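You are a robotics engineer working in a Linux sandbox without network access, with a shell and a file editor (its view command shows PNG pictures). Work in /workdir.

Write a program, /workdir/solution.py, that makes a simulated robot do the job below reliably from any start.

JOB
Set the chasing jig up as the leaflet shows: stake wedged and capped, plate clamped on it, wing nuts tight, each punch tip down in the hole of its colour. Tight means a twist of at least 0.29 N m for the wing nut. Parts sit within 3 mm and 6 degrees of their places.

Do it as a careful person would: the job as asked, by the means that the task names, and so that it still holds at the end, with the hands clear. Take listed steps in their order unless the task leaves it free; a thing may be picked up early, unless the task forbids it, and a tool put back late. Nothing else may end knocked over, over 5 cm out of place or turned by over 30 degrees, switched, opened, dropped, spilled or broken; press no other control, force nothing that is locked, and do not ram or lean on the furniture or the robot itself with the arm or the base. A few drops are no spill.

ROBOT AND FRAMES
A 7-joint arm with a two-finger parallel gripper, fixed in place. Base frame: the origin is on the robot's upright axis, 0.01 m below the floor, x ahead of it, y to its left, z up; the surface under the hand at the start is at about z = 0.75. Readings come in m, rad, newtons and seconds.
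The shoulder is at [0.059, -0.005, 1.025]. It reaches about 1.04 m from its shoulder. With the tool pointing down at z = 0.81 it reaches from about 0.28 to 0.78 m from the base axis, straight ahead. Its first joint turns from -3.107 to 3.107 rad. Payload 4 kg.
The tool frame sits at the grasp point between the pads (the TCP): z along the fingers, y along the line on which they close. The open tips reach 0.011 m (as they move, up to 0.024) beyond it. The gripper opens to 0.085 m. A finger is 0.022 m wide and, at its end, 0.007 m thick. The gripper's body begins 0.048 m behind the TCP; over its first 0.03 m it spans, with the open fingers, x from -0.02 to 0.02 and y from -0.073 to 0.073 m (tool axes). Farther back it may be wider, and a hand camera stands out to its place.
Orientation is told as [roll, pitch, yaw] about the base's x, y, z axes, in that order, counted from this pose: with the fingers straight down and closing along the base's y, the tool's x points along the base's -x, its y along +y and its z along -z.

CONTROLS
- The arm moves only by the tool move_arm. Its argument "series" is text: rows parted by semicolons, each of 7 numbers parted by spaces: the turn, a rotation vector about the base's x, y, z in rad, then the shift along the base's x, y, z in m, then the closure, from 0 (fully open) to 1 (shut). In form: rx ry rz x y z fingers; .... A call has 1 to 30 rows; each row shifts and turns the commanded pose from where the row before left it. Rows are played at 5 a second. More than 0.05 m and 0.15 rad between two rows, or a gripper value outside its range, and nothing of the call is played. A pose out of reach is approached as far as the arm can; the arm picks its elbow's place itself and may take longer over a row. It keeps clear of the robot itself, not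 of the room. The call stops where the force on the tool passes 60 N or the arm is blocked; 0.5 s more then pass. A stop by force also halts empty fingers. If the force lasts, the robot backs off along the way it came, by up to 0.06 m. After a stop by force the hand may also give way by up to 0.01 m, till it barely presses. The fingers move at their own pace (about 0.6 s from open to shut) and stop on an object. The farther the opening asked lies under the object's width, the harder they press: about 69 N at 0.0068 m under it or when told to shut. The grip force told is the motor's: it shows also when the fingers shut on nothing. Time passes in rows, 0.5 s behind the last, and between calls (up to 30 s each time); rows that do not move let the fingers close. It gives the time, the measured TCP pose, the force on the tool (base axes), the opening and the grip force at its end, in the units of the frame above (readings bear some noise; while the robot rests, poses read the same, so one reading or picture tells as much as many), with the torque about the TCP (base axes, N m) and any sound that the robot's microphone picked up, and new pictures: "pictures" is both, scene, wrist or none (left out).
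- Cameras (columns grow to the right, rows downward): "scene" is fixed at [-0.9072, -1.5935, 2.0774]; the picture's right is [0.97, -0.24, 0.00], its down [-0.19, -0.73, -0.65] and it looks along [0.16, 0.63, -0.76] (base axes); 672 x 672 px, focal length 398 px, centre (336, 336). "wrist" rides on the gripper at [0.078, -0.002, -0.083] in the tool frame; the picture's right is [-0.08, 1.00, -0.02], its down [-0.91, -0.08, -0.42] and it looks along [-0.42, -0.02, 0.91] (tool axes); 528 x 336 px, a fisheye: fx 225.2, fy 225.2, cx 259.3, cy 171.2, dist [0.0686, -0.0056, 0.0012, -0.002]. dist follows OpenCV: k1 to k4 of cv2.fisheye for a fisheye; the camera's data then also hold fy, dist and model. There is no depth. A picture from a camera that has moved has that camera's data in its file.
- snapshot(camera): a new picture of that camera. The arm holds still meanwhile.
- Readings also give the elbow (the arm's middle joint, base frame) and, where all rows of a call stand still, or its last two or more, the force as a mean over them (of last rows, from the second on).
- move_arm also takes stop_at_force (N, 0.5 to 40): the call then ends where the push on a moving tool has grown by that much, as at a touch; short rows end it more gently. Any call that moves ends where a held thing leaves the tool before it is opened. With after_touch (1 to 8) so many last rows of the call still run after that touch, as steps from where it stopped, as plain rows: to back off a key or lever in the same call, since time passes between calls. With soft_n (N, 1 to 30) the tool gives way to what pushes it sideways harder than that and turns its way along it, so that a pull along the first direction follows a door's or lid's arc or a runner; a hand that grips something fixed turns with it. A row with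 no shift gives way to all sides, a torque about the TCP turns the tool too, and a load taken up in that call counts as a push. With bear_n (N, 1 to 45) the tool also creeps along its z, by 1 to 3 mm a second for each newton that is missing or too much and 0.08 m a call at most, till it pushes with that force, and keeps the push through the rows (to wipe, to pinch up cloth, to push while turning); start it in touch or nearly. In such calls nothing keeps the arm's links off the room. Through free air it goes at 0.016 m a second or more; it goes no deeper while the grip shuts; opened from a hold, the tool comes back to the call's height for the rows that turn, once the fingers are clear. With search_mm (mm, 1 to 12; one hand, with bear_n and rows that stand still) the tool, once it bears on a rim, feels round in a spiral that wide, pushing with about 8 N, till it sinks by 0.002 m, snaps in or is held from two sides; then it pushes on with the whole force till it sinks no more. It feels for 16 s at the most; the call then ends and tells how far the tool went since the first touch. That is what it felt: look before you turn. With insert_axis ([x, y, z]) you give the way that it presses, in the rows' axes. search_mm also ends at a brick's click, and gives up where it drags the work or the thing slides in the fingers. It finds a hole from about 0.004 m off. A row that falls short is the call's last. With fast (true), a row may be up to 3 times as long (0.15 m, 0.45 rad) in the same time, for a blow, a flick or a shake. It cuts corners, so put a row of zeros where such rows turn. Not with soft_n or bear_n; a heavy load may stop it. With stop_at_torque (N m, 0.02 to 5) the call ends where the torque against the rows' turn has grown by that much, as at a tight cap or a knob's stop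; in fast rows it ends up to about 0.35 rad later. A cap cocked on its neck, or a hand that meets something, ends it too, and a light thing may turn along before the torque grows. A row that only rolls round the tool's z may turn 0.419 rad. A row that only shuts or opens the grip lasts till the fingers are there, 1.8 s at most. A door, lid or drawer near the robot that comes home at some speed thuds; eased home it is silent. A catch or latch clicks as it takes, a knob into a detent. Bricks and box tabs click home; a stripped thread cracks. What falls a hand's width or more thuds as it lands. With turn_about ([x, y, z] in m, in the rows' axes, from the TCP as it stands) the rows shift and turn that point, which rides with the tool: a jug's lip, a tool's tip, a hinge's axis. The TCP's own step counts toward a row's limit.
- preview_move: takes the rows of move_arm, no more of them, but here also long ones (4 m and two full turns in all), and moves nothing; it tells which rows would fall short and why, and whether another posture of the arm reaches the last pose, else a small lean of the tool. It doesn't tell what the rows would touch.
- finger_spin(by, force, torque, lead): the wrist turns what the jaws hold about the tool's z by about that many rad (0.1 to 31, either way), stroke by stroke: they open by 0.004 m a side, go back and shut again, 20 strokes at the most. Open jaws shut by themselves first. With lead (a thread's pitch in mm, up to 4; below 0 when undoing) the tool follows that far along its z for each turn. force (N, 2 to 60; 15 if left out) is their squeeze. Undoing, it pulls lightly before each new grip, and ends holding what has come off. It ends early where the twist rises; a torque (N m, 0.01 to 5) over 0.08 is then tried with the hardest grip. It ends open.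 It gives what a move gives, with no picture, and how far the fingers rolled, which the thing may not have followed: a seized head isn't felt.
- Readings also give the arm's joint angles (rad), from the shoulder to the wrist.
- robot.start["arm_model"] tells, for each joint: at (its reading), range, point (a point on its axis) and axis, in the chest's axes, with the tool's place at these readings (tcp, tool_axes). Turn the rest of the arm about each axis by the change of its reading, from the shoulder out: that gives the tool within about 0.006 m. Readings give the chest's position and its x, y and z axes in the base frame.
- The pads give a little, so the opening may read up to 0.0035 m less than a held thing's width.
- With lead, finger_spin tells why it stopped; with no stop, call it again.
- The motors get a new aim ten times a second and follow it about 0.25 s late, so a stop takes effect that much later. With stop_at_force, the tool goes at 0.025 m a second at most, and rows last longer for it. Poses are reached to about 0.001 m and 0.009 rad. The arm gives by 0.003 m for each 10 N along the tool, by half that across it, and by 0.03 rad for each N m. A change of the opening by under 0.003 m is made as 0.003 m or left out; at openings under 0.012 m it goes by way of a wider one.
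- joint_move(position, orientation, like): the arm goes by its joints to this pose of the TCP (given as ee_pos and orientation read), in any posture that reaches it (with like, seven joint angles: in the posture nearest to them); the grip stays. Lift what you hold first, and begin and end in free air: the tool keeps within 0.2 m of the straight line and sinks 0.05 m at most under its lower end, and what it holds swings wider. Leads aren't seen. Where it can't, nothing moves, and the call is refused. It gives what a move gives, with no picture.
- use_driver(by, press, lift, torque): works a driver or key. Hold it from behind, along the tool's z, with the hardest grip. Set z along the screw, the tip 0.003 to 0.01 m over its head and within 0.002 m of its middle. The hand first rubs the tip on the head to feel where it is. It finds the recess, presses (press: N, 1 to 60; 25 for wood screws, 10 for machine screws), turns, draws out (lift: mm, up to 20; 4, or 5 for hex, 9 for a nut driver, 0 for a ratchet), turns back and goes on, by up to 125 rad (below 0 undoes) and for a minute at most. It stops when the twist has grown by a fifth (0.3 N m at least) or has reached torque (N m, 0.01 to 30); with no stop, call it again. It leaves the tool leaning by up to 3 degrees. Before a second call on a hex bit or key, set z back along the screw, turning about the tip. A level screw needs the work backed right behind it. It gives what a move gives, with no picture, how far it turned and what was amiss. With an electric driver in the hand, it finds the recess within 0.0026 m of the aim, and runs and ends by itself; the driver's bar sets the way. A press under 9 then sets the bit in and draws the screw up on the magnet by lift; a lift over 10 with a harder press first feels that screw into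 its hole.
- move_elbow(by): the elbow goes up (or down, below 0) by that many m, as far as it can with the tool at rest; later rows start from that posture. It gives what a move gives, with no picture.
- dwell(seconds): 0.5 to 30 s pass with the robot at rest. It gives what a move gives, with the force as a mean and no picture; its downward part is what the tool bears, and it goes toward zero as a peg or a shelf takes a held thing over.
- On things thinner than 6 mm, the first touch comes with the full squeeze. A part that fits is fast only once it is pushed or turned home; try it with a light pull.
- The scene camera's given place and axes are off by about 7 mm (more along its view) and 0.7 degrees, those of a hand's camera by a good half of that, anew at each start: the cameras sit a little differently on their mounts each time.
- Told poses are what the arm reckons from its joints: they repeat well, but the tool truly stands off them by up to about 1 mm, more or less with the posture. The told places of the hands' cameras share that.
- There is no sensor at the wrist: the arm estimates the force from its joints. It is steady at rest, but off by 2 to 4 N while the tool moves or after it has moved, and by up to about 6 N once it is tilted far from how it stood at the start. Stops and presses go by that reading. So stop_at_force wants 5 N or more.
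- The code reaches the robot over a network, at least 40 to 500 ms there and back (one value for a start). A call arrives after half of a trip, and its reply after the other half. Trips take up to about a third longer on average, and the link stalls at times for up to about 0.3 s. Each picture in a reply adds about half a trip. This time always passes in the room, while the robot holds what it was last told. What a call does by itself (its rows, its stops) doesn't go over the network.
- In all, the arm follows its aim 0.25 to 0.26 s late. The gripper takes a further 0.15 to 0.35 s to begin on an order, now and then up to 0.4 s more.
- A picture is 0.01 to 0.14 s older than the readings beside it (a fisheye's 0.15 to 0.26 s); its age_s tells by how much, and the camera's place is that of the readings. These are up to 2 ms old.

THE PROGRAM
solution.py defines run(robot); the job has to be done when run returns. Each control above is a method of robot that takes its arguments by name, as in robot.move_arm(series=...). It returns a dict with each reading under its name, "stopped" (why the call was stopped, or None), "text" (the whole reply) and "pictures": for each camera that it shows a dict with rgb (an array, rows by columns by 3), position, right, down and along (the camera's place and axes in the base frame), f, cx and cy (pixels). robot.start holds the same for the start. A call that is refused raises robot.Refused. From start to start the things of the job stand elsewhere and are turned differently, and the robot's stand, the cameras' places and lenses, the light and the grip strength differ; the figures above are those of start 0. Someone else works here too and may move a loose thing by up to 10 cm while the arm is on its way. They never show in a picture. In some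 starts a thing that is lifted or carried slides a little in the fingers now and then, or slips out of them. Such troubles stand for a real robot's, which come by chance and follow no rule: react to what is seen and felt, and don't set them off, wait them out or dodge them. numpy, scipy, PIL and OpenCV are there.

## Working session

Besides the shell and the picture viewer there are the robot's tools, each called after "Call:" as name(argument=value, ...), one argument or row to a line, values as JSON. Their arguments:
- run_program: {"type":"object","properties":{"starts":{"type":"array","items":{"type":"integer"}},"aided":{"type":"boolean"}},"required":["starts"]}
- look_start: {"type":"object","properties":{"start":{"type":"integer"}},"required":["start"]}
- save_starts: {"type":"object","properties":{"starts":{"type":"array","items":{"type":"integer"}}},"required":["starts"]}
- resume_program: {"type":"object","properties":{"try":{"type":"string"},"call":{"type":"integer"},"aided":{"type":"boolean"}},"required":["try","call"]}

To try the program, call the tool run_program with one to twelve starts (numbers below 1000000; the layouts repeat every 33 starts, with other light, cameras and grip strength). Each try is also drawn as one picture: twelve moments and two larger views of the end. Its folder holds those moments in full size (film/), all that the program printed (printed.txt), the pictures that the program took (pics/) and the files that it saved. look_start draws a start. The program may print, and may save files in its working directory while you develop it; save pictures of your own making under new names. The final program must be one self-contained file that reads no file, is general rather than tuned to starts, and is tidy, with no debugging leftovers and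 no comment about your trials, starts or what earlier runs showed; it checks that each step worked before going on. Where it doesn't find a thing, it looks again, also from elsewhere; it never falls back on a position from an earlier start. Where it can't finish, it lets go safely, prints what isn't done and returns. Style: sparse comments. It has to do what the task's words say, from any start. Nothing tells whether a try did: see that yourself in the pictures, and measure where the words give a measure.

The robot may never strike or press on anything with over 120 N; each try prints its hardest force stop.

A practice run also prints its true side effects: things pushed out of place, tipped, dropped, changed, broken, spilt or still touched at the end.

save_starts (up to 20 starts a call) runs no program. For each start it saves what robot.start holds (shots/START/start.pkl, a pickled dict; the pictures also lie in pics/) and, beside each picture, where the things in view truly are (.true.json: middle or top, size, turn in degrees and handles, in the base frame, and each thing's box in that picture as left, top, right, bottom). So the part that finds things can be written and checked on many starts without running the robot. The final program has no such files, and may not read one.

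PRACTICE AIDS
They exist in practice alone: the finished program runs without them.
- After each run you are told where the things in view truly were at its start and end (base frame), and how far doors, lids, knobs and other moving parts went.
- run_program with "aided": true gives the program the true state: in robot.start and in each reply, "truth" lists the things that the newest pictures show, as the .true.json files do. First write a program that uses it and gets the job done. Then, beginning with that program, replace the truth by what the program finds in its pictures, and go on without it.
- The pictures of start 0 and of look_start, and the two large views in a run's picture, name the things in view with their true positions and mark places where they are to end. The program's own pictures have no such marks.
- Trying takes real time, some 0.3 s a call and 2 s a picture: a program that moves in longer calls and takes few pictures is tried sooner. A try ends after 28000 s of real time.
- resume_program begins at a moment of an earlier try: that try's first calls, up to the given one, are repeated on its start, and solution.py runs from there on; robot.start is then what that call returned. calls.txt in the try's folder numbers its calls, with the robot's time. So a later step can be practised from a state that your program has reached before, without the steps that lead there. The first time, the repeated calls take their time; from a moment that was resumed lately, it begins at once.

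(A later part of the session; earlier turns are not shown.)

```bash
cd /workdir && cat src/a_geom.py src/b_parts.py
```

```text
"""Sets up the chasing jig: stake, wedge, cap, plate, dogs, wing nuts, punches.

Everything is found with the wrist camera by fitting shape models to its pictures.
Lengths are in metres; shapes are written in millimetres at scale 1.
"""
import collections
import contextlib
import copy
import functools
import itertools

import cv2
import numpy as np
from scipy import ndimage
from scipy.spatial import ConvexHull
from scipy.spatial.transform import Rotation

MM = 0.001
DEG = np.pi / 180
EX, EY, EZ = np.eye(3)
TOOL_DOWN = np.diag([-1.0, 1.0, -1.0])


# ---------------------------------------------------------------- poses

def rot(vector):
    return cv2.Rodrigues(np.asarray(vector, float))[0]


def rotvec(matrix):
    return Rotation.from_matrix(matrix[:3, :3]).as_rotvec()


def pose(p=(0, 0, 0), R=np.eye(3)):
    T = np.eye(4)
    T[:3, :3], T[:3, 3] = R, p
    return T


def flat(p, yaw=0.0):
    return pose(p, rot(EZ * yaw))


def inv(T):
    return pose(-T[:3, :3].T @ T[:3, 3], T[:3, :3].T)


def apply(T, points):
    return np.asarray(points, float) @ T[:3, :3].T + T[:3, 3]


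def shifted(T, by):
    return pose(T[:3, 3] + by, T[:3, :3])


def turned(T, vector, about):
    R = rot(vector)
    return pose(about + R @ (T[:3, 3] - about), R @ T[:3, :3])


def yaw_of(T):
    return np.arctan2(T[1, 0], T[0, 0])


def upright(T):
    return T[2, 2] > 0.9


def heading(angle):
    return np.array([np.cos(angle), np.sin(angle), 0.0])


def bearing(v):
    return np.arctan2(v[1], v[0])


def wrap(angle, period=2 * np.pi):
    return (angle + period / 2) % period - period / 2


def norm(v):
    return np.linalg.norm(v, axis=-1)


def unit(v):
    return v / (norm(v)[..., None] + 1e-12)


def hand(yaw, pitch=0.0, roll=0.0):
    """Tool axes with the camera looking along yaw; pitch swings the fingers that way."""
    return rot(EZ * yaw) @ rot(EX * roll) @ rot(-EY * pitch) @ TOOL_DOWN


# ---------------------------------------------------------------- shapes

def circle(radius, x=0.0, y=0.0, n=24):
    a = (np.arange(n) + 0.5) * 2 * np.pi / n
    return np.c_[np.cos(a), np.sin(a)] * radius / np.cos(np.pi / n) + [x, y]


def rect(x0, x1, y0, y1):
    return np.array([[x0, y0], [x1, y0], [x1, y1], [x0, y1]], float)


def lifted(outline, z):
    return np.c_[outline, np.broadcast_to(z, len(outline))]


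class Shape:
    """Convex solids, and points on their edges with the faces that meet there."""

    def __init__(self, step, mm):
        self.step, self.mm, self.rows, self.corners, self.planes = step, mm, [], [], []

    def edge(self, a, b, face1, face2, smooth=False):
        n = max(1, int(round(norm(b - a) / self.step)))
        for t in (np.arange(n) + 0.5) / n:
            self.rows.append(np.r_[(a + t * (b - a)) * self.mm, unit(b - a), face1, face2, smooth])

    def solid(self, corners):
        self.corners.append(corners * self.mm)
        self.planes.append(np.unique(ConvexHull(corners * self.mm).equations.round(7), axis=0))

    def prism(self, outline, z0, z1, T=np.eye(4), smooth=False, foot=True, top=True, hollow=False):
        low, high = apply(T, lifted(outline, z0)), apply(T, lifted(outline, z1))
        up = T[:3, 2]
        sides = unit(np.cross(low - np.roll(low, 1, axis=0), up))
        for i in range(len(low)):
            if top:
                self.edge(high[i - 1], high[i], sides[i], up, smooth)
            if foot:
                self.edge(low[i - 1], low[i], sides[i], -up, smooth)
            self.edge(low[i - 1], high[i - 1], sides[i - 1], sides[i], smooth)
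        if not hollow:
            self.solid(np.vstack([low, high]))

    def mark(self, outline, z, T=np.eye(4)):
        loop = apply(T, lifted(outline, z))
        for i in range(len(loop)):
            self.edge(loop[i - 1], loop[i], T[:3, 2], T[:3, 2])

    def belt(self, outline, z):
        loop = lifted(outline, z)
        for i in range(len(loop)):
            side = unit(np.cross(loop[i] - loop[i - 1], EZ))
            self.edge(loop[i - 1], loop[i], side, side)

    def finish(self):
        rows = np.array(self.rows)
        self.points, self.tangents, self.face1, self.face2 = np.split(rows[:, :12], 4, axis=1)
        self.smooth = rows[:, 12] > 0

    def contains(self, points):
        return np.any([(points @ planes[:, :3].T + planes[:, 3] < 0).all(axis=1) for planes in self.planes], axis=0)

    def hides(self, points, eye):
        hidden = np.zeros(len(points), bool)
        for planes in self.planes:
            depth = points @ planes[:, :3].T + planes[:, 3] + 0.2 * MM
            rate = (eye - points) @ planes[:, :3].T
            t = -depth / np.where(np.abs(rate) < 1e-12, 1e-12, rate)
            enter = np.where(rate < 0, t, 0).max(axis=1)
            leave = np.where(rate >= 0, t, 1).min(axis=1)
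            hidden |= enter < leave
        return hidden

    def visible(self, eye):
        to_eye = unit(eye - self.points)
        a, b = (to_eye * self.face1).sum(1), (to_eye * self.face2).sum(1)
        outline = a * b < 0
        index = np.flatnonzero(outline | (~self.smooth & (np.minimum(a, b) > 0.12)))
        index = index[~self.hides(self.points[index], eye)]
        return index, outline[index]


def finger_outlines(gap):
    """Outlines (y, z in mm, tool frame) and half widths of the links of one finger."""
    a = np.arctan2(37, 44) - np.arcsin((gap / MM / 2 - 5.7) / 57.5)
    c, s = np.cos(a), np.sin(a)
    y, tip = gap / MM / 2, 44 * c + 37 * s - 33
    ky, kz = 30.6 + 31.5 * c + 3.7 * s, -83.5 + 31.5 * s - 3.7 * c
    return [
        ([(y, tip), (y + 7.5, tip), (y + 7.5, tip - 38), (y, tip - 38)], 11),
        ([(y + 7, tip - 4), (y + 14, tip - 20), (y + 14, tip - 45), (y + 7, tip - 45)], 8),
        ([(y + 1, tip - 39), (y + 14, tip - 38), (y + 30, tip - 46), (ky + 7, kz + 3),
          (ky + 5, kz - 6), (30, -90), (7, -78)], 19.5),
    ]


def gripper_solids(gap):
    solids = [np.array(list(itertools.product((-30, 30), (-38, 38), (-63, -75)))) * MM]
    for outline, half in finger_outlines(gap):
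        for side in (-1, 1):
            solids.append(np.array([(x, side * y, z) for y, z in outline for x in (-half, half)]) * MM)
    return solids


# ---------------------------------------------------------------- models

ORIGIN = (0, 0, 0)
FRONT = pose(R=np.array([[0, 0, -1], [-1, 0, 0], [0, 1, 0]]))
SIDE = pose(R=rot(EX * np.pi / 2))
POSTS = [flat(ORIGIN, k * 120 * DEG) for k in range(3)]
HOLES = [(-50.6 + 44.7 * k, -158.3) for k in range(4)]
BOARD_TOP, BLOCK_TOP, RACK_TOP, POST_TOP, STUD_TOP = 23.1, 82.4, 71.9, 131.1, 154.5
BLOCK, STUD, SLOT_FLOOR = 38.9, 95.3, 44


def draw_jig(shape):
    shape.prism(rect(-96.7, 134.8, -184.1, 130.1), 0, BOARD_TOP)
    shape.prism(rect(-BLOCK, BLOCK, -BLOCK, BLOCK), BOARD_TOP, BLOCK_TOP)
    shape.mark(rect(-9.8, 9.8, -11.8, 11.8), BLOCK_TOP)
    shape.mark(rect(-6.2, 6.2, SLOT_FLOOR, 60.4), BLOCK, FRONT)
    post = np.array([(82.2, BOARD_TOP), (118.1, BOARD_TOP), (118.1, POST_TOP), (84.6, POST_TOP), (82.2, 126)])
    for T in POSTS:
        shape.prism(post, -12.3, 12.3, T @ SIDE)
        shape.prism(circle(3.1, STUD, n=12), POST_TOP, STUD_TOP, T, smooth=True, foot=False)
    shape.prism(rect(-69.4, 102.7, -175.5, -141.1), BOARD_TOP, RACK_TOP)
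    for x, y in HOLES:
        shape.mark(circle(14.2, x, y, 16), RACK_TOP)
        shape.mark(circle(6.8, x, y, 12), RACK_TOP)
    for x, y in rect(-83, 121, -170, 116):
        shape.solid(np.vstack([lifted(circle(9, x, y, 6), z) for z in (BOARD_TOP, BOARD_TOP + 7)]))


def draw_stake(shape):
    shape.prism(circle(24, n=36), 50.4, 73.2, smooth=True)
    shape.prism(rect(-9.8, 9.8, -11.6, 11.6), 0, 50.4, top=False)
    for yaw in (0, np.pi):
        shape.mark(rect(-6.5, 6.5, 10.8, 29.2), 9.8, flat(ORIGIN, yaw) @ FRONT)


def draw_wedge(shape):
    shape.prism(np.array([(-60.5, 0), (60.5, 0), (60.5, 9.8), (-60.5, 19.2)]), -5.8, 5.8, SIDE)


def draw_cap(shape):
    shape.prism(circle(28.2, n=48), 0, 16.3, smooth=True)


def draw_plate(shape):
    shape.prism(circle(79.2, n=64), 17, 18.4, smooth=True, hollow=True)
    floor, rim = circle(51, n=12), circle(78, n=12)
    shape.solid(np.vstack([lifted(floor, z) for z in (0, 1.4)]))
    for i in range(12):
        shape.solid(np.vstack([lifted(ring[[i - 1, i]], z + dz) for ring, z in ((floor, 0), (rim, 17)) for dz in (0, 1.3)]))


def draw_dog(shape):
    half = [(-25.7, 4.6), (-15.3, 10.5), (22.9, 10.5)]
    shape.prism(np.array([(x, -y) for x, y in half] + half[::-1]), 0, 9.8)
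    shape.mark(circle(4.2, n=14), 9.8)
    shape.mark(circle(2.6, 15.3, n=10), 9.8)


def draw_nut(shape):
    shape.prism(circle(7.4), 0, 10.6, smooth=True)
    shape.mark(circle(7.4), 10.6)
    shape.mark(circle(3.3, n=14), 10.6)
    wing = np.array([(6.8, 2.8), (13, 5.5), (18.4, 10.2), (19.2, 14), (18.7, 18.3), (16, 19.8), (11.8, 19), (6.8, 10.6)])
    for yaw in (0, np.pi):
        shape.prism(wing, -1.7, 1.7, flat(ORIGIN, yaw) @ FRONT, smooth=True)


def draw_punch(shape):
    shape.prism(circle(5.9), 0, 94.2, smooth=True, foot=False)
    for z in (65.5, 88.5):
        shape.belt(circle(6.1), z)


def draw_stand(shape):
    shape.prism(rect(-89.5, 89.5, -29, 29), 0, 50.5)


def draw_keeper(shape):
    shape.prism(rect(-38.5, 38.5, -38.5, 38.5), 0, 38)


class Kind:
    """A kind of thing. A rest is a tilt and a spin that it can lie at, and the turn after which it looks the same."""

    def __init__(self, name, count, draw, step, rests):
        self.name, self.count, self.draw, self.step, self.angles = name, count, draw, step, np.array(rests) * DEG

    def resize(self, scale):
        self.mm = scale * MM
        self.shape = Shape(self.step, self.mm)
        self.draw(self.shape)
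        self.shape.finish()
        self.corners = np.vstack(self.shape.corners)
        self.hull = np.vstack([self.corners, self.shape.points[::3]])
        self.middle = (self.corners.min(axis=0) + self.corners.max(axis=0)) / 2
        self.radius = norm(self.corners - self.middle).max()
        self.rests = [(resting(self, rot(EY * tilt) @ rot(EZ * spin)), period) for tilt, spin, period in self.angles]


def resting(kind, R, spot=ORIGIN):
    """The pose of a thing with these axes that touches the level of a spot, with its middle above it."""
    return pose(spot - np.r_[(R @ kind.middle)[:2], (kind.corners @ R[2]).min()], R)


JIG = Kind("jig", 1, draw_jig, 6, [])
STAKE = Kind("stake", 1, draw_stake, 2, [(0, 0, 0), (74.3, 0, 360), (76.2, 90, 360)])
WEDGE = Kind("wedge", 1, draw_wedge, 3, [(0, 0, 360)])
CAP = Kind("cap", 1, draw_cap, 3, [(0, 0, 0)])
PLATE = Kind("plate", 1, draw_plate, 6, [(0, 0, 0)])
DOG = Kind("dog", 3, draw_dog, 2, [(0, 0, 360)])
NUT = Kind("wing nut", 3, draw_nut, 1.5, [(0, 0, 180), (90, 0, 360), (90, 17, 360), (90, -17, 360), (121, 0, 360)])
PUNCH = Kind("punch", 4, draw_punch, 2, [(90, 0, 360)])
STAND = Kind("punch stand", 1, draw_stand, 6, [(0, 0, 180)])
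KEEPER = Kind("keeper", 1, draw_keeper, 6, [(0, 0, 90)])
KINDS = [JIG, STAKE, WEDGE, CAP, PLATE, DOG, NUT, PUNCH, STAND, KEEPER]


class Thing:
    def __init__(self, kind, T):
        self.kind, self.T, self.moves, self.hole = kind, T, 0, None

    @property
    def middle(self):
        return apply(self.T, self.kind.middle)

    @property
    def floor(self):
        return apply(self.T, self.kind.corners)[:, 2].min()


def solids_of(things, level=0.0):
    """The corners of those solids of some things that reach above a level."""
    solids = [apply(thing.T, corners) for thing in things for corners in thing.kind.shape.corners]
    return [solid for solid in solids if solid[:, 2].max() > level]


def unhidden(things):
    """A test for which points an eye sees past these things."""
    def keep(points, eye):
        seen = np.ones(len(points), bool)
        for thing in things:
            back = inv(thing.T)
            seen &= ~thing.kind.shape.hides(apply(back, points), apply(back, eye))
        return seen
    return keep
```

```bash
cd /workdir && cat src/e_arm.py src/g_plan.py
```

```text
# ---------------------------------------------------------------- arm

SHOULDER = np.array([0.06, 0.0, 1.025])
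UPPER_ARM, FOREARM, WRIST = 0.4208, 0.3143, 0.3095
OPEN = 0.085


class Trouble(Exception):
    """A step did not work."""


class Gone(Trouble):
    """A thing is not where it was."""

    def __init__(self, thing):
        super().__init__(f"the {thing.kind.name} is not where it was")
        self.thing = thing


def wrist_of(T):
    return T[:3, 3] - T[:3, 2] * WRIST - SHOULDER


def angle_about(a, b, axis):
    return np.arctan2((np.cross(a, b) * axis).sum(-1), (a * b).sum(-1))


def postures(T):
    """Strain and joint angles for a tool pose, at each swivel of the elbow. From 100 on it can't be taken."""
    w, z = wrist_of(T), T[:3, 2]
    d, swivel, side = norm(w), np.arange(-48, 49, 6) * DEG, unit(np.cross(EZ, w))
    lift = np.arccos(np.clip((UPPER_ARM ** 2 + d ** 2 - FOREARM ** 2) / (2 * UPPER_ARM * d), -1, 0.999))
    out = np.cos(swivel)[:, None] * np.cross(w / d, side) + np.sin(swivel)[:, None] * side
    upper = np.cos(lift) * w / d + np.sin(lift) * out
    fore = unit(w - upper * UPPER_ARM)
    ahead = np.where(upper[:, :2] @ w[:2] < 0, -1, 1)
    axis2, axis4, axis6 = unit(np.cross(EZ, upper)) * ahead[:, None], unit(np.cross(upper, fore)), unit(np.cross(fore, z))
    q = np.c_[bearing(upper.T * ahead), ahead * np.arccos(upper[:, 2]), -angle_about(axis2, axis4, upper),
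              angle_about(upper, fore, axis4), -angle_about(axis4, axis6, fore), angle_about(fore, z, axis6),
              -angle_about(axis6, -T[:3, 1], z)]
    near = np.c_[(q[:, 5] - 1.7) / 0.27, (0.6 - q[:, 5]) / 0.3, (np.abs(q[:, 6]) - 2.55) / 0.4,
                 (np.abs(q[:, 4]) - 1.5) / 0.7, (np.abs(q[:, 0]) - 1.45) / 0.4]
    beyond = (near.max(axis=1) > 1) | (not 0.262 < d < 0.728 or norm(w[:2]) < 0.2)
    return swivel ** 2 * 2 + (np.maximum(near, 0) ** 2).sum(1) + max(0, (d - 0.68) / 0.05) ** 2 + 100 * beyond, q


def strain(T):
    least = postures(T)[0].min()
    return least if least < 100 else np.inf


def posture(T, *later):
    """Joint angles for a pose, with the elbow where it also suits the poses that follow."""
    strains, joints = postures(T)
    return joints[np.argmin(strains + sum(postures(other)[0] for other in later))]


def tool_at(q):
    T = pose(SHOULDER)
    for turn, bend, length in ((q[0], q[1], UPPER_ARM), (-q[2], q[3], FOREARM), (-q[4], q[5], WRIST)):
        T = T @ pose(R=rot(EZ * turn) @ rot(EY * bend)) @ pose(EZ * length)
    return T @ flat(ORIGIN, np.pi - q[6])


def raised(T, height):
    """The pose lifted to at least a height, and drawn in as far as the reach then demands."""
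    limit, T = max(0.71, norm(wrist_of(T))), shifted(T, EZ * max(0.0, height - T[2, 3]))
    w = wrist_of(T)
    return shifted(T, heading(bearing(w)) * min(0.0, np.sqrt(max(limit ** 2 - w[2] ** 2, 0.0)) - norm(w[:2])))


def above(T, height):
    """The pose lifted to a height, or as near to it as the arm can still hold the tool that way."""
    lifts = (raised(T, z) for z in np.arange(height, T[2, 3], -0.02))
    return next((high for high in lifts if np.isfinite(strain(high))), T)


def between(A, B, step=0.045, turn=0.14):
    shift, vector = B[:3, 3] - A[:3, 3], rotvec(B[:3, :3] @ A[:3, :3].T)
    n = int(max(1, np.ceil(norm(shift) / step), np.ceil(norm(vector) / turn)))
    return [pose(A[:3, 3] + shift * t, rot(vector * t) @ A[:3, :3]) for t in np.arange(1, n + 1) / n]


def series(start, poses, closure):
    rows = []
    for A, B in zip([start] + poses, poses):
        row = np.r_[rotvec(B[:3, :3] @ A[:3, :3].T), B[:3, 3] - A[:3, 3], closure]
        rows.append(" ".join(f"{v:.6f}" for v in row))
    return "; ".join(rows)


class Arm:
    """The robot's controls, worked with absolute poses. `aim` follows the commanded pose."""

    def __init__(self, robot):
        self.robot, self.closure, self.optics = robot, 0.0, Optics()
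        self.note(robot.start)
        self.aim = self.tool

    def note(self, reply):
        self.reply = reply
        self.tool = pose(reply["ee_pos"], Rotation.from_euler("xyz", reply["orientation"]).as_matrix() @ TOOL_DOWN)
        self.gap, self.force = reply["finger_gap"], np.array(reply["ft_force"])
        self.joints = np.array(reply["joint angles"])
        return reply

    def play(self, poses, turn=0.148, **options):
        """Moves through the poses; False where it was stopped or fell short."""
        poses = [T for A, B in zip([self.aim] + poses, poses) for T in between(A, B, 0.049, turn)]
        for i in range(0, len(poses), 30):
            part = poses[i:i + 30]
            reply = self.note(self.robot.move_arm(series=series(self.aim, part, self.closure), **options))
            if reply["stopped"] or "out of reach" in reply["text"]:
                self.aim = self.tool
                return False
            self.aim = self.tool if "bear_n" in options else part[-1]
        return True

    def line(self, T, step=0.045, **options):
        return np.allclose(self.aim, T, atol=1e-5) or self.play(between(self.aim, T, step), **options)

    def move(self, by, step=0.02, **options):
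        return self.line(shifted(self.aim, by), step, **options)

    def twist(self, angle, rise=0.0, **options):
        """Rolls the downward tool about its own axis, anticlockwise as seen from above."""
        parts = np.linspace(0, 1, int(abs(angle) / 0.4) + 2)[1:]
        return self.play([self.aim @ flat(-EZ * rise * t, -angle * t) for t in parts], 0.41, **options)

    def settle(self, T):
        """In free air: a fine move from the measured pose, in the whole steps that the arm can make."""
        shift = np.round((T - self.tool)[:3, 3] / MM) * MM
        turn = np.round(rotvec(T[:3, :3] @ self.tool[:3, :3].T) / (0.5 * DEG)) * 0.5 * DEG
        self.aim = self.tool
        if shift.any() or turn.any():
            self.line(shifted(turned(self.tool, turn, self.tool[:3, 3]), shift), 0.01)

    def press(self, goal, way, force, past=0.004, step=0.003):
        """Advances along a way until a little past the goal or until it is held up; gives what is left to go."""
        left = (goal - self.tool)[:3, 3] @ way
        for _ in range(4):
            free = self.move(way * ((goal - self.aim)[:3, 3] @ way + past), step, stop_at_force=force)
            before, left = left, (goal - self.tool)[:3, 3] @ way
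            if free or left < 0.001 or before - left < 0.001:
                break
        return left

    def joint_move(self, T, joints):
        """Gives the reply, or None where the move is refused."""
        angles = Rotation.from_matrix(T[:3, :3] @ TOOL_DOWN).as_euler("xyz")
        with contextlib.suppress(self.robot.Refused):
            self.note(self.robot.joint_move(position=T[:3, 3].tolist(), orientation=angles.tolist(), like=joints.tolist()))
            self.aim = self.tool
            return self.reply

    def swing(self, joints, T=None):
        """Goes by the joints to a posture, or to the pose T in nearly that posture; from close quarters it starts gently."""
        stops = np.linspace(self.joints, joints, int(abs(joints - self.joints)[:4].max() / 0.9) + 2)
        for a, b in zip(stops, stops[1:]):
            goal = T if T is not None and np.allclose(b, joints) else tool_at(b)
            reply = self.joint_move(goal, b)
            if not reply and self.play([tool_at(a + t * (b - a)) for t in np.linspace(0.03, 0.3, 10)], stop_at_force=15):
                reply = self.joint_move(goal, b)
                log('REFUSED, then', bool(reply), a.round(2), b.round(2))  #D
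            if not reply or reply["stopped"]:
                return False
        return True

    def jaws(self, gap):
        closure = float(np.clip(1 - gap / OPEN, 0, 1))
        if closure != self.closure:
            self.closure = closure
            self.play([self.aim])

    def view(self):
        return View(self.reply["pictures"]["wrist"], self.tool, self.gap, self.optics)

    def look(self):
        self.play([self.aim], pictures="wrist")
        return self.view()


# ---------------------------------------------------------------- grasps and clearance

ALL_ROUND = np.arange(0, 360, 15) * DEG
ANY, ACROSS, ALONG = [heading(angle) for angle in ALL_ROUND], (EY, -EY), (EX, -EX)
PLATE_SLOPE = 20 * DEG

# A grip: its cost, the point between the pads, the closing lines, the width there, how far the tips should
# reach past the point and how far below it they may, and whether it suits the thing's place in the jig.
Grip = collections.namedtuple("Grip", "cost point lines width depth room final")
GRIPS = {
    STAKE: [Grip(0, (0, 0, 62), ANY, 48.3, 8, 8, True)],
    WEDGE: [Grip(cost, (x, 0, 8.5), ACROSS, 11.6, 6, 6.5, x < -20)
            for cost, x in ((0.1, -50), (0, -38), (0.1, -28), (0, -6), (0.5, 20))],
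    CAP: [Grip(0, (0, 0, 10), ANY, 56.5, 6, 7, True)],
    DOG: [Grip(0, (1, 0, 6), ACROSS, 21.2, 4, 4, True), Grip(0.4, (14, 0, 6), ACROSS, 21.2, 4, 4, True),
          Grip(0.6, (-11, 0, 6), ACROSS, 21.2, 4, 4, True), Grip(0.6, (-1.4, 0, 6), ALONG, 49.2, 4, 4, False)],
    NUT: [Grip(0, (0, 0, 14), ACROSS, 38.7, 6, 7, True), Grip(0.1, (0, 0, 16), ACROSS, 38.7, 6, 14.5, False)],
    PUNCH: [Grip(0, (0, 0, 82), ANY, 11.5, 10, 25, True)],
}

# A grasp: its cost, the tool's pose, the thing's pose in the tool once it is held, its width and the opening.
Grasp = collections.namedtuple("Grasp", "cost tool hold width opening")


class Held:
    """A thing in the fingers: its pose in the tool frame, the opening on it, where it was taken and how it looked."""

    def __init__(self, thing, hold, width, taken_at):
        self.thing, self.hold, self.width, self.taken_at = thing, hold, width, taken_at
        self.origin, self.shape = thing.T, thing.kind.shape

    def tool_for(self, T):
        return T @ inv(self.hold)


def tip_reach(gap):
    return finger_outlines(gap)[0][0][0][1] * MM


def pad_spot(R, depth, limits):
    """Where on the pads (x, and how far in from the tips) a point sits best if they may sink only so far under it."""
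    x, inset = np.meshgrid(np.arange(-9, 9.1, 0.5) * MM, np.linspace(1.5 * MM, depth, 12))
    merit = np.minimum(inset, 11 * MM - np.abs(x)) + 0.3 * inset - 0.1 * np.abs(x)
    for down, room in ((down @ R, room) for down, room in limits):
        merit[11 * MM * abs(down[0]) - x * down[0] + inset * down[2] > room + 1e-5] = -1
    best = np.unravel_index(merit.argmax(), merit.shape)
    return (x[best], inset[best]) if merit[best] > 0 else None


def makeshift_grips(thing):
    """Grips across any level line on which the pads would meet the thing about face to face."""
    points, middle = thing.kind.shape.points / thing.kind.mm, thing.kind.middle / thing.kind.mm
    for angle, offset in itertools.product(ALL_ROUND[:12], (0, -7, 7)):
        x, y = rot(EZ * angle).T[:2] @ thing.T[:3, :3]
        u, v = np.array([x, y]) @ (points[abs((points - middle) @ x - offset) < 10] - middle).T
        near, far = u[v < v.min() + 0.5], u[v > v.max() - 0.5]
        skew = max(near.min() - far.max(), far.min() - near.max(), 0) / np.ptp(v)
        if skew < 0.25 and np.ptp(v) < 60:
            point = middle + offset * x + (v.min() + v.max()) / 2 * y
            yield Grip(1 + 5 * skew + abs(offset) / 14, point, (y, -y), np.ptp(v), 5, 99, False)


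def side_grasps(thing, final):
    """Grasps with the closing line level, and for a mere move also ones that lean sideways."""
    kind, mm, floor = thing.kind, thing.kind.mm, thing.floor
    pitches = np.arange(-70, 71, 10) * DEG
    if final and kind is not PUNCH:
        pitches = [] if not upright(thing.T) else [0] if kind is NUT else pitches
    for grip in [grip for grip in GRIPS[kind] if grip.final] if final else [*GRIPS[kind], *makeshift_grips(thing)]:
        for line, pitch in itertools.product(np.array(grip.lines) @ thing.T[:3, :3].T, pitches):
            y, sink = unit(line * [1, 1, 0]), max(0.0, abs(line[2]) * grip.width * mm / 2 - 1.5 * MM)
            point, width = apply(thing.T, np.array(grip.point) * mm) - EZ * sink, grip.width * mm * (line @ y)
            clearance = np.clip(point[2] - floor - 3 * MM, 0.4 * MM, 1.6 * MM)
            R = rot(y * pitch) @ np.c_[np.cross(EZ, y), y, -EZ]
            limits = [(-EZ, point[2] - floor - clearance), (-thing.T[:3, 2], grip.room * mm)]
            spot = abs(line[2]) < 0.4 and pad_spot(R, grip.depth * mm, limits)
            if not spot:
                continue
            tool = pose(point - R @ [spot[0], 0, tip_reach(width) - spot[1]], R)
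            cost = grip.cost + 1.5 * abs(pitch) + max(0, 3.5 - spot[1] / MM) / 2 + 50 * sink
            hold = inv(tool) @ thing.T
            for extra, slack in ((0, 0.016), (0.7, 0.008)):
                yield Grasp(cost + extra, tool, hold, width, width + slack)
            for roll in np.array([-16, -7, 7, 16] if kind in (WEDGE, DOG) and not final else []) * DEG:
                if (width + 0.011) * abs(roll) < spot[1] + MM:
                    leaning = shifted(turned(tool, R[:, 0] * roll, point), EZ * (width / 2 + 0.009) * abs(roll))
                    yield Grasp(cost + 1.5 + 4 * abs(roll), leaning, hold, width, width + 0.008)


def rim_grasps(plate):
    """Pinches of the plate's sloping wall, with one finger under it and just above the table."""
    for angle, side, roll in itertools.product(ALL_ROUND, (-1, 1), np.array([54, 48, 40, 32]) * DEG):
        tip = apply(plate.T, (EZ * 13.5 - heading(angle) * 67) * PLATE.mm)
        axes = [plate.T[:3, :3] @ hand(angle - side * np.pi / 2, 0, side * a) for a in (roll, np.pi / 2 - PLATE_SLOPE)]
        tool, level = (pose(tip - R[:, 2] * tip_reach(0), R) for R in axes)
        opening = 2 * ((13.5 * PLATE.mm - 1.5 * MM) / np.sin(roll) - 7.5 * MM)
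        yield Grasp(5 * abs(50 * DEG - roll), tool, inv(level) @ plate.T, 0.004, opening)


def grasps(thing, final):
    return rim_grasps(thing) if thing.kind is PLATE else side_grasps(thing, final)


@functools.lru_cache(None)
def finger_points(gap_mm):
    points = []
    for outline, half in finger_outlines(gap_mm * MM):
        for a, b in zip(np.array(outline), np.roll(outline, 1, axis=0)):
            points += [(x, side * y, z) for y, z in np.linspace(a, b, int(norm(b - a) / 9) + 1, endpoint=False)
                       for side in (-1, 1) for x in np.linspace(-half, half, int(half / 4) + 2)]
    return np.array(points) * MM


def body_points(eye):
    """Points on the gripper's body, the wrist, the camera and its bracket, in the tool frame."""
    rings = [lifted(circle(36 if z > -110 else 48, n=14), z) for z in range(-66, -340, -18)]
    x, y, z = eye / MM
    rings += [lifted(circle(radius, x - inward, y, 10), z + dz)
              for radius, inward, dz in ((8, 0, 8), (21, 0, 2), (24, -2, -12), (24, 0, -28), (24, 15, -45))]
    return np.vstack(rings) * MM


class Terrain:
    """Heights that the hand has to stay above, widened by a small, a middling and a large margin."""

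    def __init__(self, bench, things, body):
        heights = np.maximum(bench.clutter, bench.relief(things))
        self.bench, self.body, self.costs = bench, body, {}
        self.maps = [cv2.dilate(heights, disc(radius)) for radius in (1, 4, 11)]

    def depth(self, points, margin):
        return (self.bench.at(self.maps[margin], points) - points[:, 2]).max()

    def cost(self, T, gap):
        """How awkward and how tight a tool pose is; infinite where it can't be taken."""
        key = (T.round(4) + 0.0).tobytes(), gap
        if key not in self.costs:
            fingers, body = apply(T, finger_points(round(gap / MM))), apply(T, self.body)
            if self.depth(fingers, 0) > -0.001 or self.depth(body, 1) > -0.003:
                self.costs[key] = np.inf
            else:
                self.costs[key] = (strain(T) + 0.8 * (self.depth(fingers, 1) > 0)
                                   + 0.2 * (self.depth(fingers, 2) > 0) + 0.5 * (self.depth(body, 2) > -0.015))
        return self.costs[key]

    def cheapest(self, options, limit=np.inf):
        """Of options (cost, [(tool pose, gap, weight), ...], result), the total cost and the result of the best."""
        best = None
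        for cost, stations, result in sorted(options, key=lambda option: option[0]):
            for T, gap, weight in stations:
                if cost < limit:
                    cost += weight * self.cost(T, gap)
            if cost < limit:
                limit, best = cost, result
        return limit, best
```

```bash
cd /workdir && cat src/h_look.py src/i_handle.py
```

```text
# ---------------------------------------------------------------- getting about and looking

SURVEY = [(-0.1, 0.15), (0, 0.38), (0.22, 0.36), (0.2, 0.1), (0.2, -0.15), (0.24, -0.38), (0, -0.42), (-0.1, -0.2)]
CALIBRATION = [(50, 0), (90, 25), (130, 0), (180, -22), (230, 0), (270, 25), (310, 0)]
TUCKED = (0.2, 0, 1.65, 0, 1.29)
# Slanting views: how many, the height to aim at, the axis to look across, and the turns to tell apart.
SLANTS = {STAKE: (2, 18, ORIGIN, range(0, 180, 15)), WEDGE: (1, 9, EX, (0, 180)), NUT: (1, 10, EY, ()), PUNCH: (0, 77, ORIGIN, ())}


def lookalikes(thing):
    """The poses that look much like a thing's own from above."""
    kind, T = thing.kind, thing.T
    if upright(T):
        return [turned(T, EZ * turn * DEG, thing.middle) for turn in SLANTS[kind][3]]
    spot = flat(np.r_[thing.middle[:2], thing.floor], bearing(T[:3, 2]))
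    return [spot @ rest for rest, _ in kind.rests[1:]]


class Scout:
    """Moves the hand over the bench and keeps the knowledge of it up to date."""

    def __init__(self, robot):
        self.arm, self.held, self.shunned = Arm(robot), None, []
        self.camera = inv(self.arm.tool) @ self.arm.view().camera()

    def eye_pose(self, R, point, distance):
        """The tool pose with these axes from which the camera sees a point clear of the fingers, and the ray."""
        ray = R @ self.camera[:3, :3] @ rot(EX * 12 * DEG)[:, 2]
        return pose(point - distance * ray - R @ self.camera[:3, 3], R), ray

    def look_from_high(self, R, point, distance):
        T = self.eye_pose(R, point, distance)[0]
        if np.isfinite(strain(T)):
            self.arm.swing(posture(T), T)
        return self.arm.look()

    def find_jig(self):
        """Finds the jig, and from views all round it the size of things and the camera's true place."""
        arm, view = self.arm, self.arm.view()
        JIG.resize(1)
        top = (norm(chroma(view.rgb) - view.table_colour()) < 0.1) & (view.clear > 0)
        spots = view.on_level(np.argwhere(top)[:, ::-1], 0.745)
        ahead = bearing(np.unique(np.round(spots[norm(spots[:, :2]) < 0.85] / 0.03), axis=0).sum(axis=0))
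        for swing, yaw in itertools.product((0, 0.35, -0.35, 0.7, -0.7), (180, 130)):
            toward = ahead + swing
            view = self.look_from_high(hand(toward + yaw * DEG, -10 * DEG), heading(toward) * 0.48 + EZ * 0.78, 0.36)
            fits = [Fit(JIG.shape, [view], sized_pose, guess, [0.02, 0.02, 0.003, 0.1, 0.1], (8, 6, 4, 3))
                    for guess in jig_guesses(view, 0.745)]
            fit = max(fits, key=lambda fit: fit.quality, default=None)
            if fit and fit.quality > 0.65:
                break
        else:
            raise Trouble("the jig was not found")
        centre = apply(sized_pose(fit.x), [0, -0.03, 0.08])
        self.views = [view] + [self.look_from_high(hand(bearing(centre) + yaw * DEG, pitch * DEG), centre,
                                                   0.28 if pitch else 0.24) for yaw, pitch in CALIBRATION]
        fit = Fit(JIG.shape, self.views, sized_pose, np.r_[fit.x, np.zeros(6)],
                  [0.01, 0.01, 0.02, 0.05, 0.05] + [0.004] * 3 + [0.007] * 3, (10, 8, 6, 4, 3, 2, 2), calibrate=True)
        if fit.quality < 0.7:
            raise Trouble("the views of the jig do not agree")
        arm.optics.mount = fit.x[5:]
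        arm.optics.green = np.median([view.table_colour() for view in self.views], axis=0)
        self.camera = inv(view.tool) @ view.camera()
        for kind in KINDS:
            kind.resize(fit.x[4])
        self.bench = Bench(flat(fit.x[:3], fit.x[3]), self.views)

    def terrain(self, thing=None):
        return Terrain(self.bench, self.bench.others(thing), body_points(self.camera[:3, 3]))

    def dislike(self, T):
        """A cost for poses like those where something went wrong."""
        return sum(1.5 for bad in self.shunned if norm((T - bad)[:3, 3]) < 0.08 and np.trace(T[:3, :3].T @ bad[:3, :3]) > 2.8)

    def route(self, T, later, terrain):
        """The lowest way across for the hand and its load: a pose above the present one, postures, and a pose above T."""
        def clear(a, b):
            steps = int(norm((b - a) * [0.8, 0.7, 0.4, 0.5, 0.3, 0.3, 0.15]) / 0.02) + 2
            return all(terrain.depth(apply(tool_at(q), points), 1) < -0.02 for q in np.linspace(a, b, steps))

        arm, points = self.arm, np.vstack([finger_points(round(self.arm.gap / MM)), terrain.body])
        if self.held:
            points = np.vstack([points, apply(self.held.hold, self.held.thing.kind.hull)])
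        heights = np.arange(min(arm.aim[2, 3], T[2, 3], self.bench.z + 0.36), self.bench.z + 0.39, 0.02)
        for inward, height in itertools.product((0, 0.4, 1), heights):
            A, B = above(arm.aim, height), above(T, height)
            a, b = posture(A, arm.aim), posture(B, T, *later)
            stops = [a] + [q + inward * (np.r_[q[0], TUCKED, q[6]] - q) for q in (a, b) if inward] + [b]
            if all(map(clear, stops, stops[1:])):
                return A, stops[1:], B
        return None, None, None

    def travel(self, T, *later):
        """Up, across and down to T, in a posture that suits the later poses too."""
        arm = self.arm
        A, stops, B = self.route(T, later, self.terrain(self.held and self.held.thing))
        if not (stops and arm.line(A) and all(map(arm.swing, stops[:-1])) and arm.swing(stops[-1], B) and (B is T or arm.line(T))):
            log('no way', bool(stops), arm.reply['stopped'])  #D
            self.shunned.append(T)
            raise Trouble("the way was not free")

    def look_at(self, point, distances, ray_cost, thing=None):
        """Takes a picture of a point from the handiest place."""
        terrain, sight, options = self.terrain(), self.terrain(thing), []
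        for yaw, pitch, (rank, distance) in itertools.product(ALL_ROUND, np.arange(-50, 51, 10) * DEG, enumerate(distances)):
            T, ray = self.eye_pose(hand(yaw, pitch), point, distance)
            line = point - np.outer(np.arange(0.02, 0.16, 0.008), ray)
            blocked = 3 * (sight.depth(line, 0) > 0) + (sight.depth(line, 1) > 0) + 0.4 * (sight.depth(line, 2) > 0)
            turn = abs(wrap(yaw - bearing(point) - np.pi) - self.arm.joints[6])
            cost = ray_cost(ray) + 0.5 * rank + 0.15 * turn + self.dislike(T) + (blocked if thing else 0)
            options.append((cost, [(shifted(T, -0.015 * EZ), self.arm.gap, 0.5), (T, self.arm.gap, 1)], T))
        _, T = terrain.cheapest(options)
        if T is None:
            raise Trouble("there is no place to look from")
        self.travel(T)
        return self.arm.look()

    def look_down(self, point, distances=(0.2, 0.25, 0.3), thing=None):
        return self.look_at(point, distances, lambda ray: 8 * (1 + ray[2]), thing)

    def look_aslant(self, thing, earlier=()):
        def cost(ray):
            seen_before = any(unit(ray[:2]) @ unit((thing.middle - view.eye)[:2]) > 0.85 for view in earlier)
            return 8 * (ray[2] + 0.6) ** 2 + 4 * seen_before + 2 * (ray @ thing.T[:3, :3] @ crosswise) ** 2

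        _, height, crosswise, _ = SLANTS[thing.kind]
        return self.look_at(apply(thing.T, EZ * height * thing.kind.mm), (0.17, 0.21, 0.26), cost, thing)

    def survey(self):
        """Looks over the whole table and lists the loose things."""
        bench, views = self.bench, []
        self.arm.jaws(OPEN)
        for x, y in SURVEY:
            with contextlib.suppress(Trouble):
                views.append(self.look_down(apply(bench.jig, [x, y, 0]), (0.33, 0.29, 0.4, 0.46)))
                bench.chart(self.views + views)
        self.shunned += [view.tool for view in views]
        self.views = views
        bench.take_stock(views)
        log('stock', [(t.kind.name, t.hole if t.kind is PUNCH else round(t.score, 2)) for t in bench.loose])  #D

    def inspect(self, thing):
        """Finds a loose thing's exact pose from close by; what the view from above leaves open, slanting ones tell."""
        kind, keep = thing.kind, unhidden(self.bench.others(thing))
        if kind is PUNCH and upright(thing.T):
            return self.inspect_punch(thing, keep)
        views = [self.look_down(thing.middle, (0.24, 0.28) if kind is PLATE else (0.18, 0.22, 0.27), thing)]
        if not self.bench.locate(thing, views, 0.04):
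            raise Gone(thing)
        if kind in SLANTS and lookalikes(thing):
            for _ in range(SLANTS[kind][0]):
                views.append(self.look_aslant(thing, views[1:]))
            thing.T = refined(kind, lookalikes(thing), views, keep)[1].T
            log('  slant', describe(thing), terr(thing))  #D

    def inspect_punch(self, punch, keep):
        view = self.look_aslant(punch)
        score, seen = refined(PUNCH, [punch.T], [view], keep)
        log('punch', round(score, 2), self.bench.hole_for(punch, [view]), terr(seen))  #D
        punch.T = seen.T
        if score < 0.55 or self.bench.hole_for(punch, [view]) != punch.hole:
            self.survey()
            raise Trouble("the punch is not where it was")

    def find_again(self, thing):
        """Looks for a thing round the place where it last was, and then over the whole table."""
        centre, views = np.r_[thing.middle[:2], self.bench.z], []
        self.arm.jaws(OPEN)
        for x, y in [(0, 0), *circle(0.045, n=3)]:
            with contextlib.suppress(Trouble):
                views.append(self.look_down(centre + [x, y, 0], (0.27, 0.32, 0.38)))
            if self.bench.locate(thing, views, 0.16):
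                return
        self.survey()


# ---------------------------------------------------------------- taking and putting

# Tilts from which a wing nut that is let go drops onto its foot, with their costs.
NUT_TILTS = [(0, 0), (15 * DEG, 0.8), (24 * DEG, 2)]


def lean(T):
    return np.arccos(np.clip(-T[2, 2], -1, 1))


def way_in(T, height):
    """The poses by which the hand comes down to T; fingers that lie one above the other end along themselves."""
    back = shifted(T, -T[:3, 2] * (0.025 if abs(T[2, 1]) > 0.1 else 0))
    return [raised(back, back[2, 3] + height), back, T]


def spun(T, turns):
    return [T @ flat(ORIGIN, turn) for turn in turns]


class Handler(Scout):
    """Takes loose things, and puts them down or into their places."""

    def free_spots(self, thing):
        """A few clear places on the table, in easy reach and not far from a thing."""
        bench = self.bench
        free = (np.maximum(bench.clutter, bench.relief(bench.others(thing))) <= bench.z + MM) & (bench.table > 0)
        room = ndimage.distance_transform_edt(free) * CELL - thing.kind.radius
        cost = (120 * np.maximum(0.13 - room, 0) ** 2 + 1.2 * norm(bench.grid - thing.middle) + 99 * (room < 0.015)
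                + 16 * np.maximum(abs(norm(bench.grid[..., :2]) - 0.56) - 0.08, 0))
        return [(cost[i, j], bench.grid[i, j]) for i, j in peaks(-cost, 41, -50)[:5]]

    def best_move(self, terrain, grasps, targets, way, limit=np.inf):
        """The cost, and the grasp and target, of the easiest move; `targets(grasp)` gives costs and poses."""
        def taking(grasp):
            stations = [(T, grasp.opening, weight) for T, weight in zip(way_in(grasp.tool, 0.05)[::-1], (1, 0.1, 0.3))]
            return terrain.cheapest([(grasp.cost + self.dislike(grasp.tool), stations, None)], limit + 1)[0]

        def putting(grasp, cost, target):
            T = target @ inv(grasp.hold)
            return (cost + lean(T) + 8 * max(0, lean(T) - 55 * DEG) + self.dislike(T),
                    [(T, grasp.width + 0.01, 1), (shifted(T, -0.06 * way), grasp.width, 0.3)], (grasp, target))

        best = None
        for grasp in sorted(grasps, key=lambda grasp: grasp.cost):
            cost = taking(grasp) if grasp.cost < limit else limit
            if cost < limit:
                limit, move = terrain.cheapest([putting(grasp, cost + extra, T) for extra, T in targets(grasp)], limit)
                best = move or best
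        return limit, best

    def plan(self, thing, goals, way):
        """A grasp and where to take the thing: to one of its goals, or first to where it can be taken better."""
        def on_table(R):
            return [(cost, resting(kind, rot(EZ * yaw) @ R, spot), heading(bearing(spot)))
                    for cost, spot in spots for yaw in ALL_ROUND[::2]]

        def righted(grasp):
            axis = unit(np.cross(grasp.hold[2, :3], -EZ))
            return [(cost + extra + 0.7 * norm(ahead @ T[:3, :3] - like_goal) * (len(goals) == 1), T)
                    for tilt, extra in (NUT_TILTS if kind is NUT else [(0, 0)]) for cost, T, ahead in on_table(rot(axis * tilt))]

        def crosswise(_):
            return [(cost + 3 * abs(ahead @ T[:3, 2]), T) for cost, T, ahead in on_table(thing.T[:3, :3])]

        terrain, kind = self.terrain(thing), thing.kind
        cost, move = self.best_move(terrain, grasps(thing, True), lambda _: [(0, goal) for goal in goals], way)
        log('plan', kind.name, round(cost, 2))  #D
        if cost < 5 + 4 * thing.moves:
            return *move, True
        spots, final, like_goal = self.free_spots(thing), True, heading(bearing(goals[0][:3, 3])) @ goals[0][:3, :3]
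        detours = [(righted, 1.5)] * (kind is not PUNCH) + [(crosswise, 6 + 4 * thing.moves)] * (not upright(thing.T))
        for targets, price in detours:
            total, detour = self.best_move(terrain, grasps(thing, False), targets, -EZ, cost - price)
            if detour:
                cost, move, final = total, detour, False
                log('  detour', targets.__name__, round(cost, 2))  #D
        if not move:
            raise Trouble(f"the {kind.name} can't be taken where it lies")
        return *move, final

    def take(self, thing, grasp):
        arm, kind, keep = self.arm, thing.kind, unhidden(self.bench.others(thing))
        self.travel(way_in(grasp.tool, 0.04)[0], grasp.tool)
        arm.jaws(grasp.opening)
        score, seen = refined(kind, [thing.T], [arm.look()], keep)
        log('hover', kind.name, round(score, 2), ((seen.middle - thing.middle) / MM).round(1), terr(seen))  #D
        if score < 0.4 or norm(seen.middle - thing.middle) > 0.005:
            self.shunned.append(grasp.tool)
            raise Gone(thing)
        shift = (seen.middle - thing.middle) * [0.6, 0.6, 0]
        thing.T, path = shifted(thing.T, shift), way_in(shifted(grasp.tool, shift), 0.04)
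        if not (arm.play(path[1:], stop_at_force=9) and self.pinch(thing, grasp._replace(tool=path[-1]))):
            self.shunned.append(grasp.tool)
            arm.play(way_in(arm.aim, 0.04)[1::-1])
            raise Trouble(f"the {kind.name} was not gripped")
        if kind is not PLATE:
            held, view = self.held, arm.look()
            hold = self.held.hold  #D
            held.hold = self.seen_hold(view, held.hold, (0.7, 0.4, 0.05, 0.1, 0.1, 1.5), (4, 3, 2))[1]
            held.shape = imprint(kind.shape, view.tool @ held.hold, view)
            self.held.ref = (_calls[0], hold)  #D
            log('ref', ((self.held.hold - hold)[:3, 3] / MM).round(1), terr(Thing(kind, arm.tool @ self.held.hold)))  #D
        arm.move(EZ * (0.055 if kind is PUNCH else 0.015), 0.008)
        self.check_grip()

    def pinch(self, thing, grasp):
        """Shuts the fingers on a thing, feeling for the table first where they must reach right down to it."""
        arm = self.arm
        arm.settle(grasp.tool)
        lowest = apply(grasp.tool, finger_points(round(grasp.width / MM)))[:, 2].min()
        if thing.kind is NUT and lowest < thing.floor + 1.5 * MM:
            arm.jaws(grasp.width + 0.008)
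            arm.move(-EZ * 0.006, 0.001, stop_at_force=5)
            log('touch', round((arm.tool - grasp.tool)[2, 3] / MM, 1), arm.force)  #D
        hold = inv(arm.tool) @ grasp.tool @ grasp.hold
        arm.jaws(grasp.width - (0.005 if thing.kind is CAP else 0.012))
        log('gripped', thing.kind.name, round((arm.gap - grasp.width) / MM, 1), arm.reply['grip_force'], 'lean', round(lean(arm.tool) / DEG))  #D
        if abs(arm.gap - grasp.width) < 0.0038:
            self.held = Held(thing, hold, arm.gap, arm.tool)
        else:
            arm.jaws(max(grasp.opening, arm.gap + 0.008))
        return self.held

    def check_grip(self):
        arm, held = self.arm, self.held
        if "left the tool" in (arm.reply["stopped"] or "") or arm.gap < max(held.width - 0.004, 0.0005):
            raise Trouble(f"the {held.thing.kind.name} slipped")

    def seen_hold(self, view, guess, spread, reaches):
        """Merit and result of fitting the held thing; the spread is in mm and degrees across, along the grip and up."""
        def place(x):
            return shifted(turned(view.tool @ guess, axes @ x[3:], pads), axes @ x[:3])

        pads = apply(view.tool, EZ * (tip_reach(view.gap) - 0.005))
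        axes = rot(EZ * (bearing(view.tool[:3, 1]) - np.pi / 2))
        shape, keep = self.held.shape, unhidden(self.bench.others(self.held.thing))
        fit = Fit(shape, [view], place, np.zeros(6), np.multiply(spread, [MM] * 3 + [DEG] * 3), reaches, keep)
        return fit.quality + agreement(shape, fit.T, [view], keep)[0], inv(view.tool) @ fit.T

    def reseat(self, view):
        """Sees whether the held thing has slid in the fingers, and where to."""
        self.check_grip()
        held = self.held
        keep_case(self, view)  #D
        still = self.seen_hold(view, held.hold, (0.5,) * 6, (3, 2))[0]
        sagged = [shifted(held.hold, -view.tool[2, :3] * sag) for sag in (0, 0.003, 0.006, 0.009)]
        merit, hold = max((self.seen_hold(view, guess, (1, 0.3, 3, 0.3, 4, 0.3), (8, 6, 4, 3, 2)) for guess in sagged),
                          key=lambda pair: pair[0])
        log('reseat', held.thing.kind.name, round(still, 2), round(merit, 2), (view.tool[:3, :3] @ apply(hold - held.hold, held.thing.kind.middle) / MM).round(1), (rotvec(hold @ inv(held.hold)) / DEG).round(1), terr(Thing(held.thing.kind, view.tool @ held.hold)), 'gap', round((view.gap - held.width) / MM, 1))  #D
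        if merit > still + 0.3:
            held.hold = hold
            log('   SLID', terr(Thing(held.thing.kind, view.tool @ held.hold)))  #D
        held.thing.T = view.tool @ held.hold
        draw(view, [held.thing])  #D

    def carry(self, *targets):
        """Takes the held thing to the first of some poses."""
        self.travel(*map(self.held.tool_for, targets))

    def put_back(self):
        """Returns whatever is still in the fingers to where it was taken."""
        arm, held = self.arm, self.held
        arm.play([arm.aim] * 3)
        if arm.gap < OPEN * (1 - arm.closure) + (0.0015 if arm.closure < 1 else 0.0005):
            held.thing.T, self.held = arm.tool @ held.hold, None
            log('DROPPED', held.thing.kind.name, 'at', held.thing.middle - self.bench.z * EZ, 'from', held.origin[:2, 3])  #D
            raise Gone(held.thing)
        if held.thing.kind is PUNCH and upright(held.origin):
            self.insert(held.origin, -EZ, 45 * PUNCH.mm)
        else:
            self.travel(shifted(held.taken_at, EZ * 0.04), held.taken_at)
            arm.press(held.taken_at, -EZ, 6, 0)
        self.let_go()
        held.thing.T = held.origin

    def let_go(self):
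        arm, thing = self.arm, self.held.thing
        thing.T, self.held = arm.tool @ self.held.hold, None
        arm.jaws(arm.gap + 0.011)
        hover, back, _ = way_in(arm.aim, 0.04)
        arm.line(back, 0.005)
        arm.line(hover, 0.015)

    def set_down(self, target):
        self.carry(shifted(target, EZ * 0.02), target)
        self.reseat(self.arm.look())
        left = self.arm.press(self.held.tool_for(target), -EZ, 6, 0.003)
        self.held.thing.moves += 1
        log('set down', round(left / MM, 1))  #D
        self.let_go()

    def jig_shift(self, view, point):
        """By how much the jig near a point seems shifted from where the arm now stands."""
        hidden = unhidden(self.bench.others(self.bench.placed[0]))
        fit = Fit(JIG.shape, [view], lambda x: shifted(self.bench.jig, x), np.zeros(3), np.array([0.5, 0.5, 0.1]) * MM, (4, 3, 2),
                  lambda points, eye: (norm(points - point) < 0.1) & hidden(points, eye))
        log('jig shift', (fit.x / MM).round(1), round(fit.quality, 2))  #D
        return fit.x

    def insert(self, goal, way, depth):
        """Feeds the held thing along a way to its goal; it enters its seat a depth before that."""
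        arm, held, slack = self.arm, self.held, min(0.003, 0.4 * depth)
        self.carry(shifted(goal, -way * (depth + 0.015)), goal)
        for _ in range(3):
            view = arm.look()
            self.reseat(view)
            home = held.tool_for(shifted(goal, self.jig_shift(view, goal[:3, 3] - way * depth)))
            arm.line(shifted(home, -way * (depth + 0.004)), 0.01)
            arm.settle(shifted(home, -way * (depth + 0.003)))
            left = arm.press(home, way, 8, 0.002)
            log('pressed', round(left / MM, 1), ((arm.tool - home)[:3, 3] / MM).round(1), arm.force)  #D
            self.check_grip()
            if left > slack:
                arm.play([arm.aim] * 2, bear_n=10, search_mm=3, insert_axis=way.tolist())
                left = arm.press(home, way, 10, 0.002)
                log('searched', round(left / MM, 1), ((arm.tool - home)[:3, 3] / MM).round(1), arm.force)  #D
                self.check_grip()
            if left < slack:
                return
            arm.move(-way * (depth - left + 0.01), 0.004)
        raise Trouble(f"the {held.thing.kind.name} did not go in")
```

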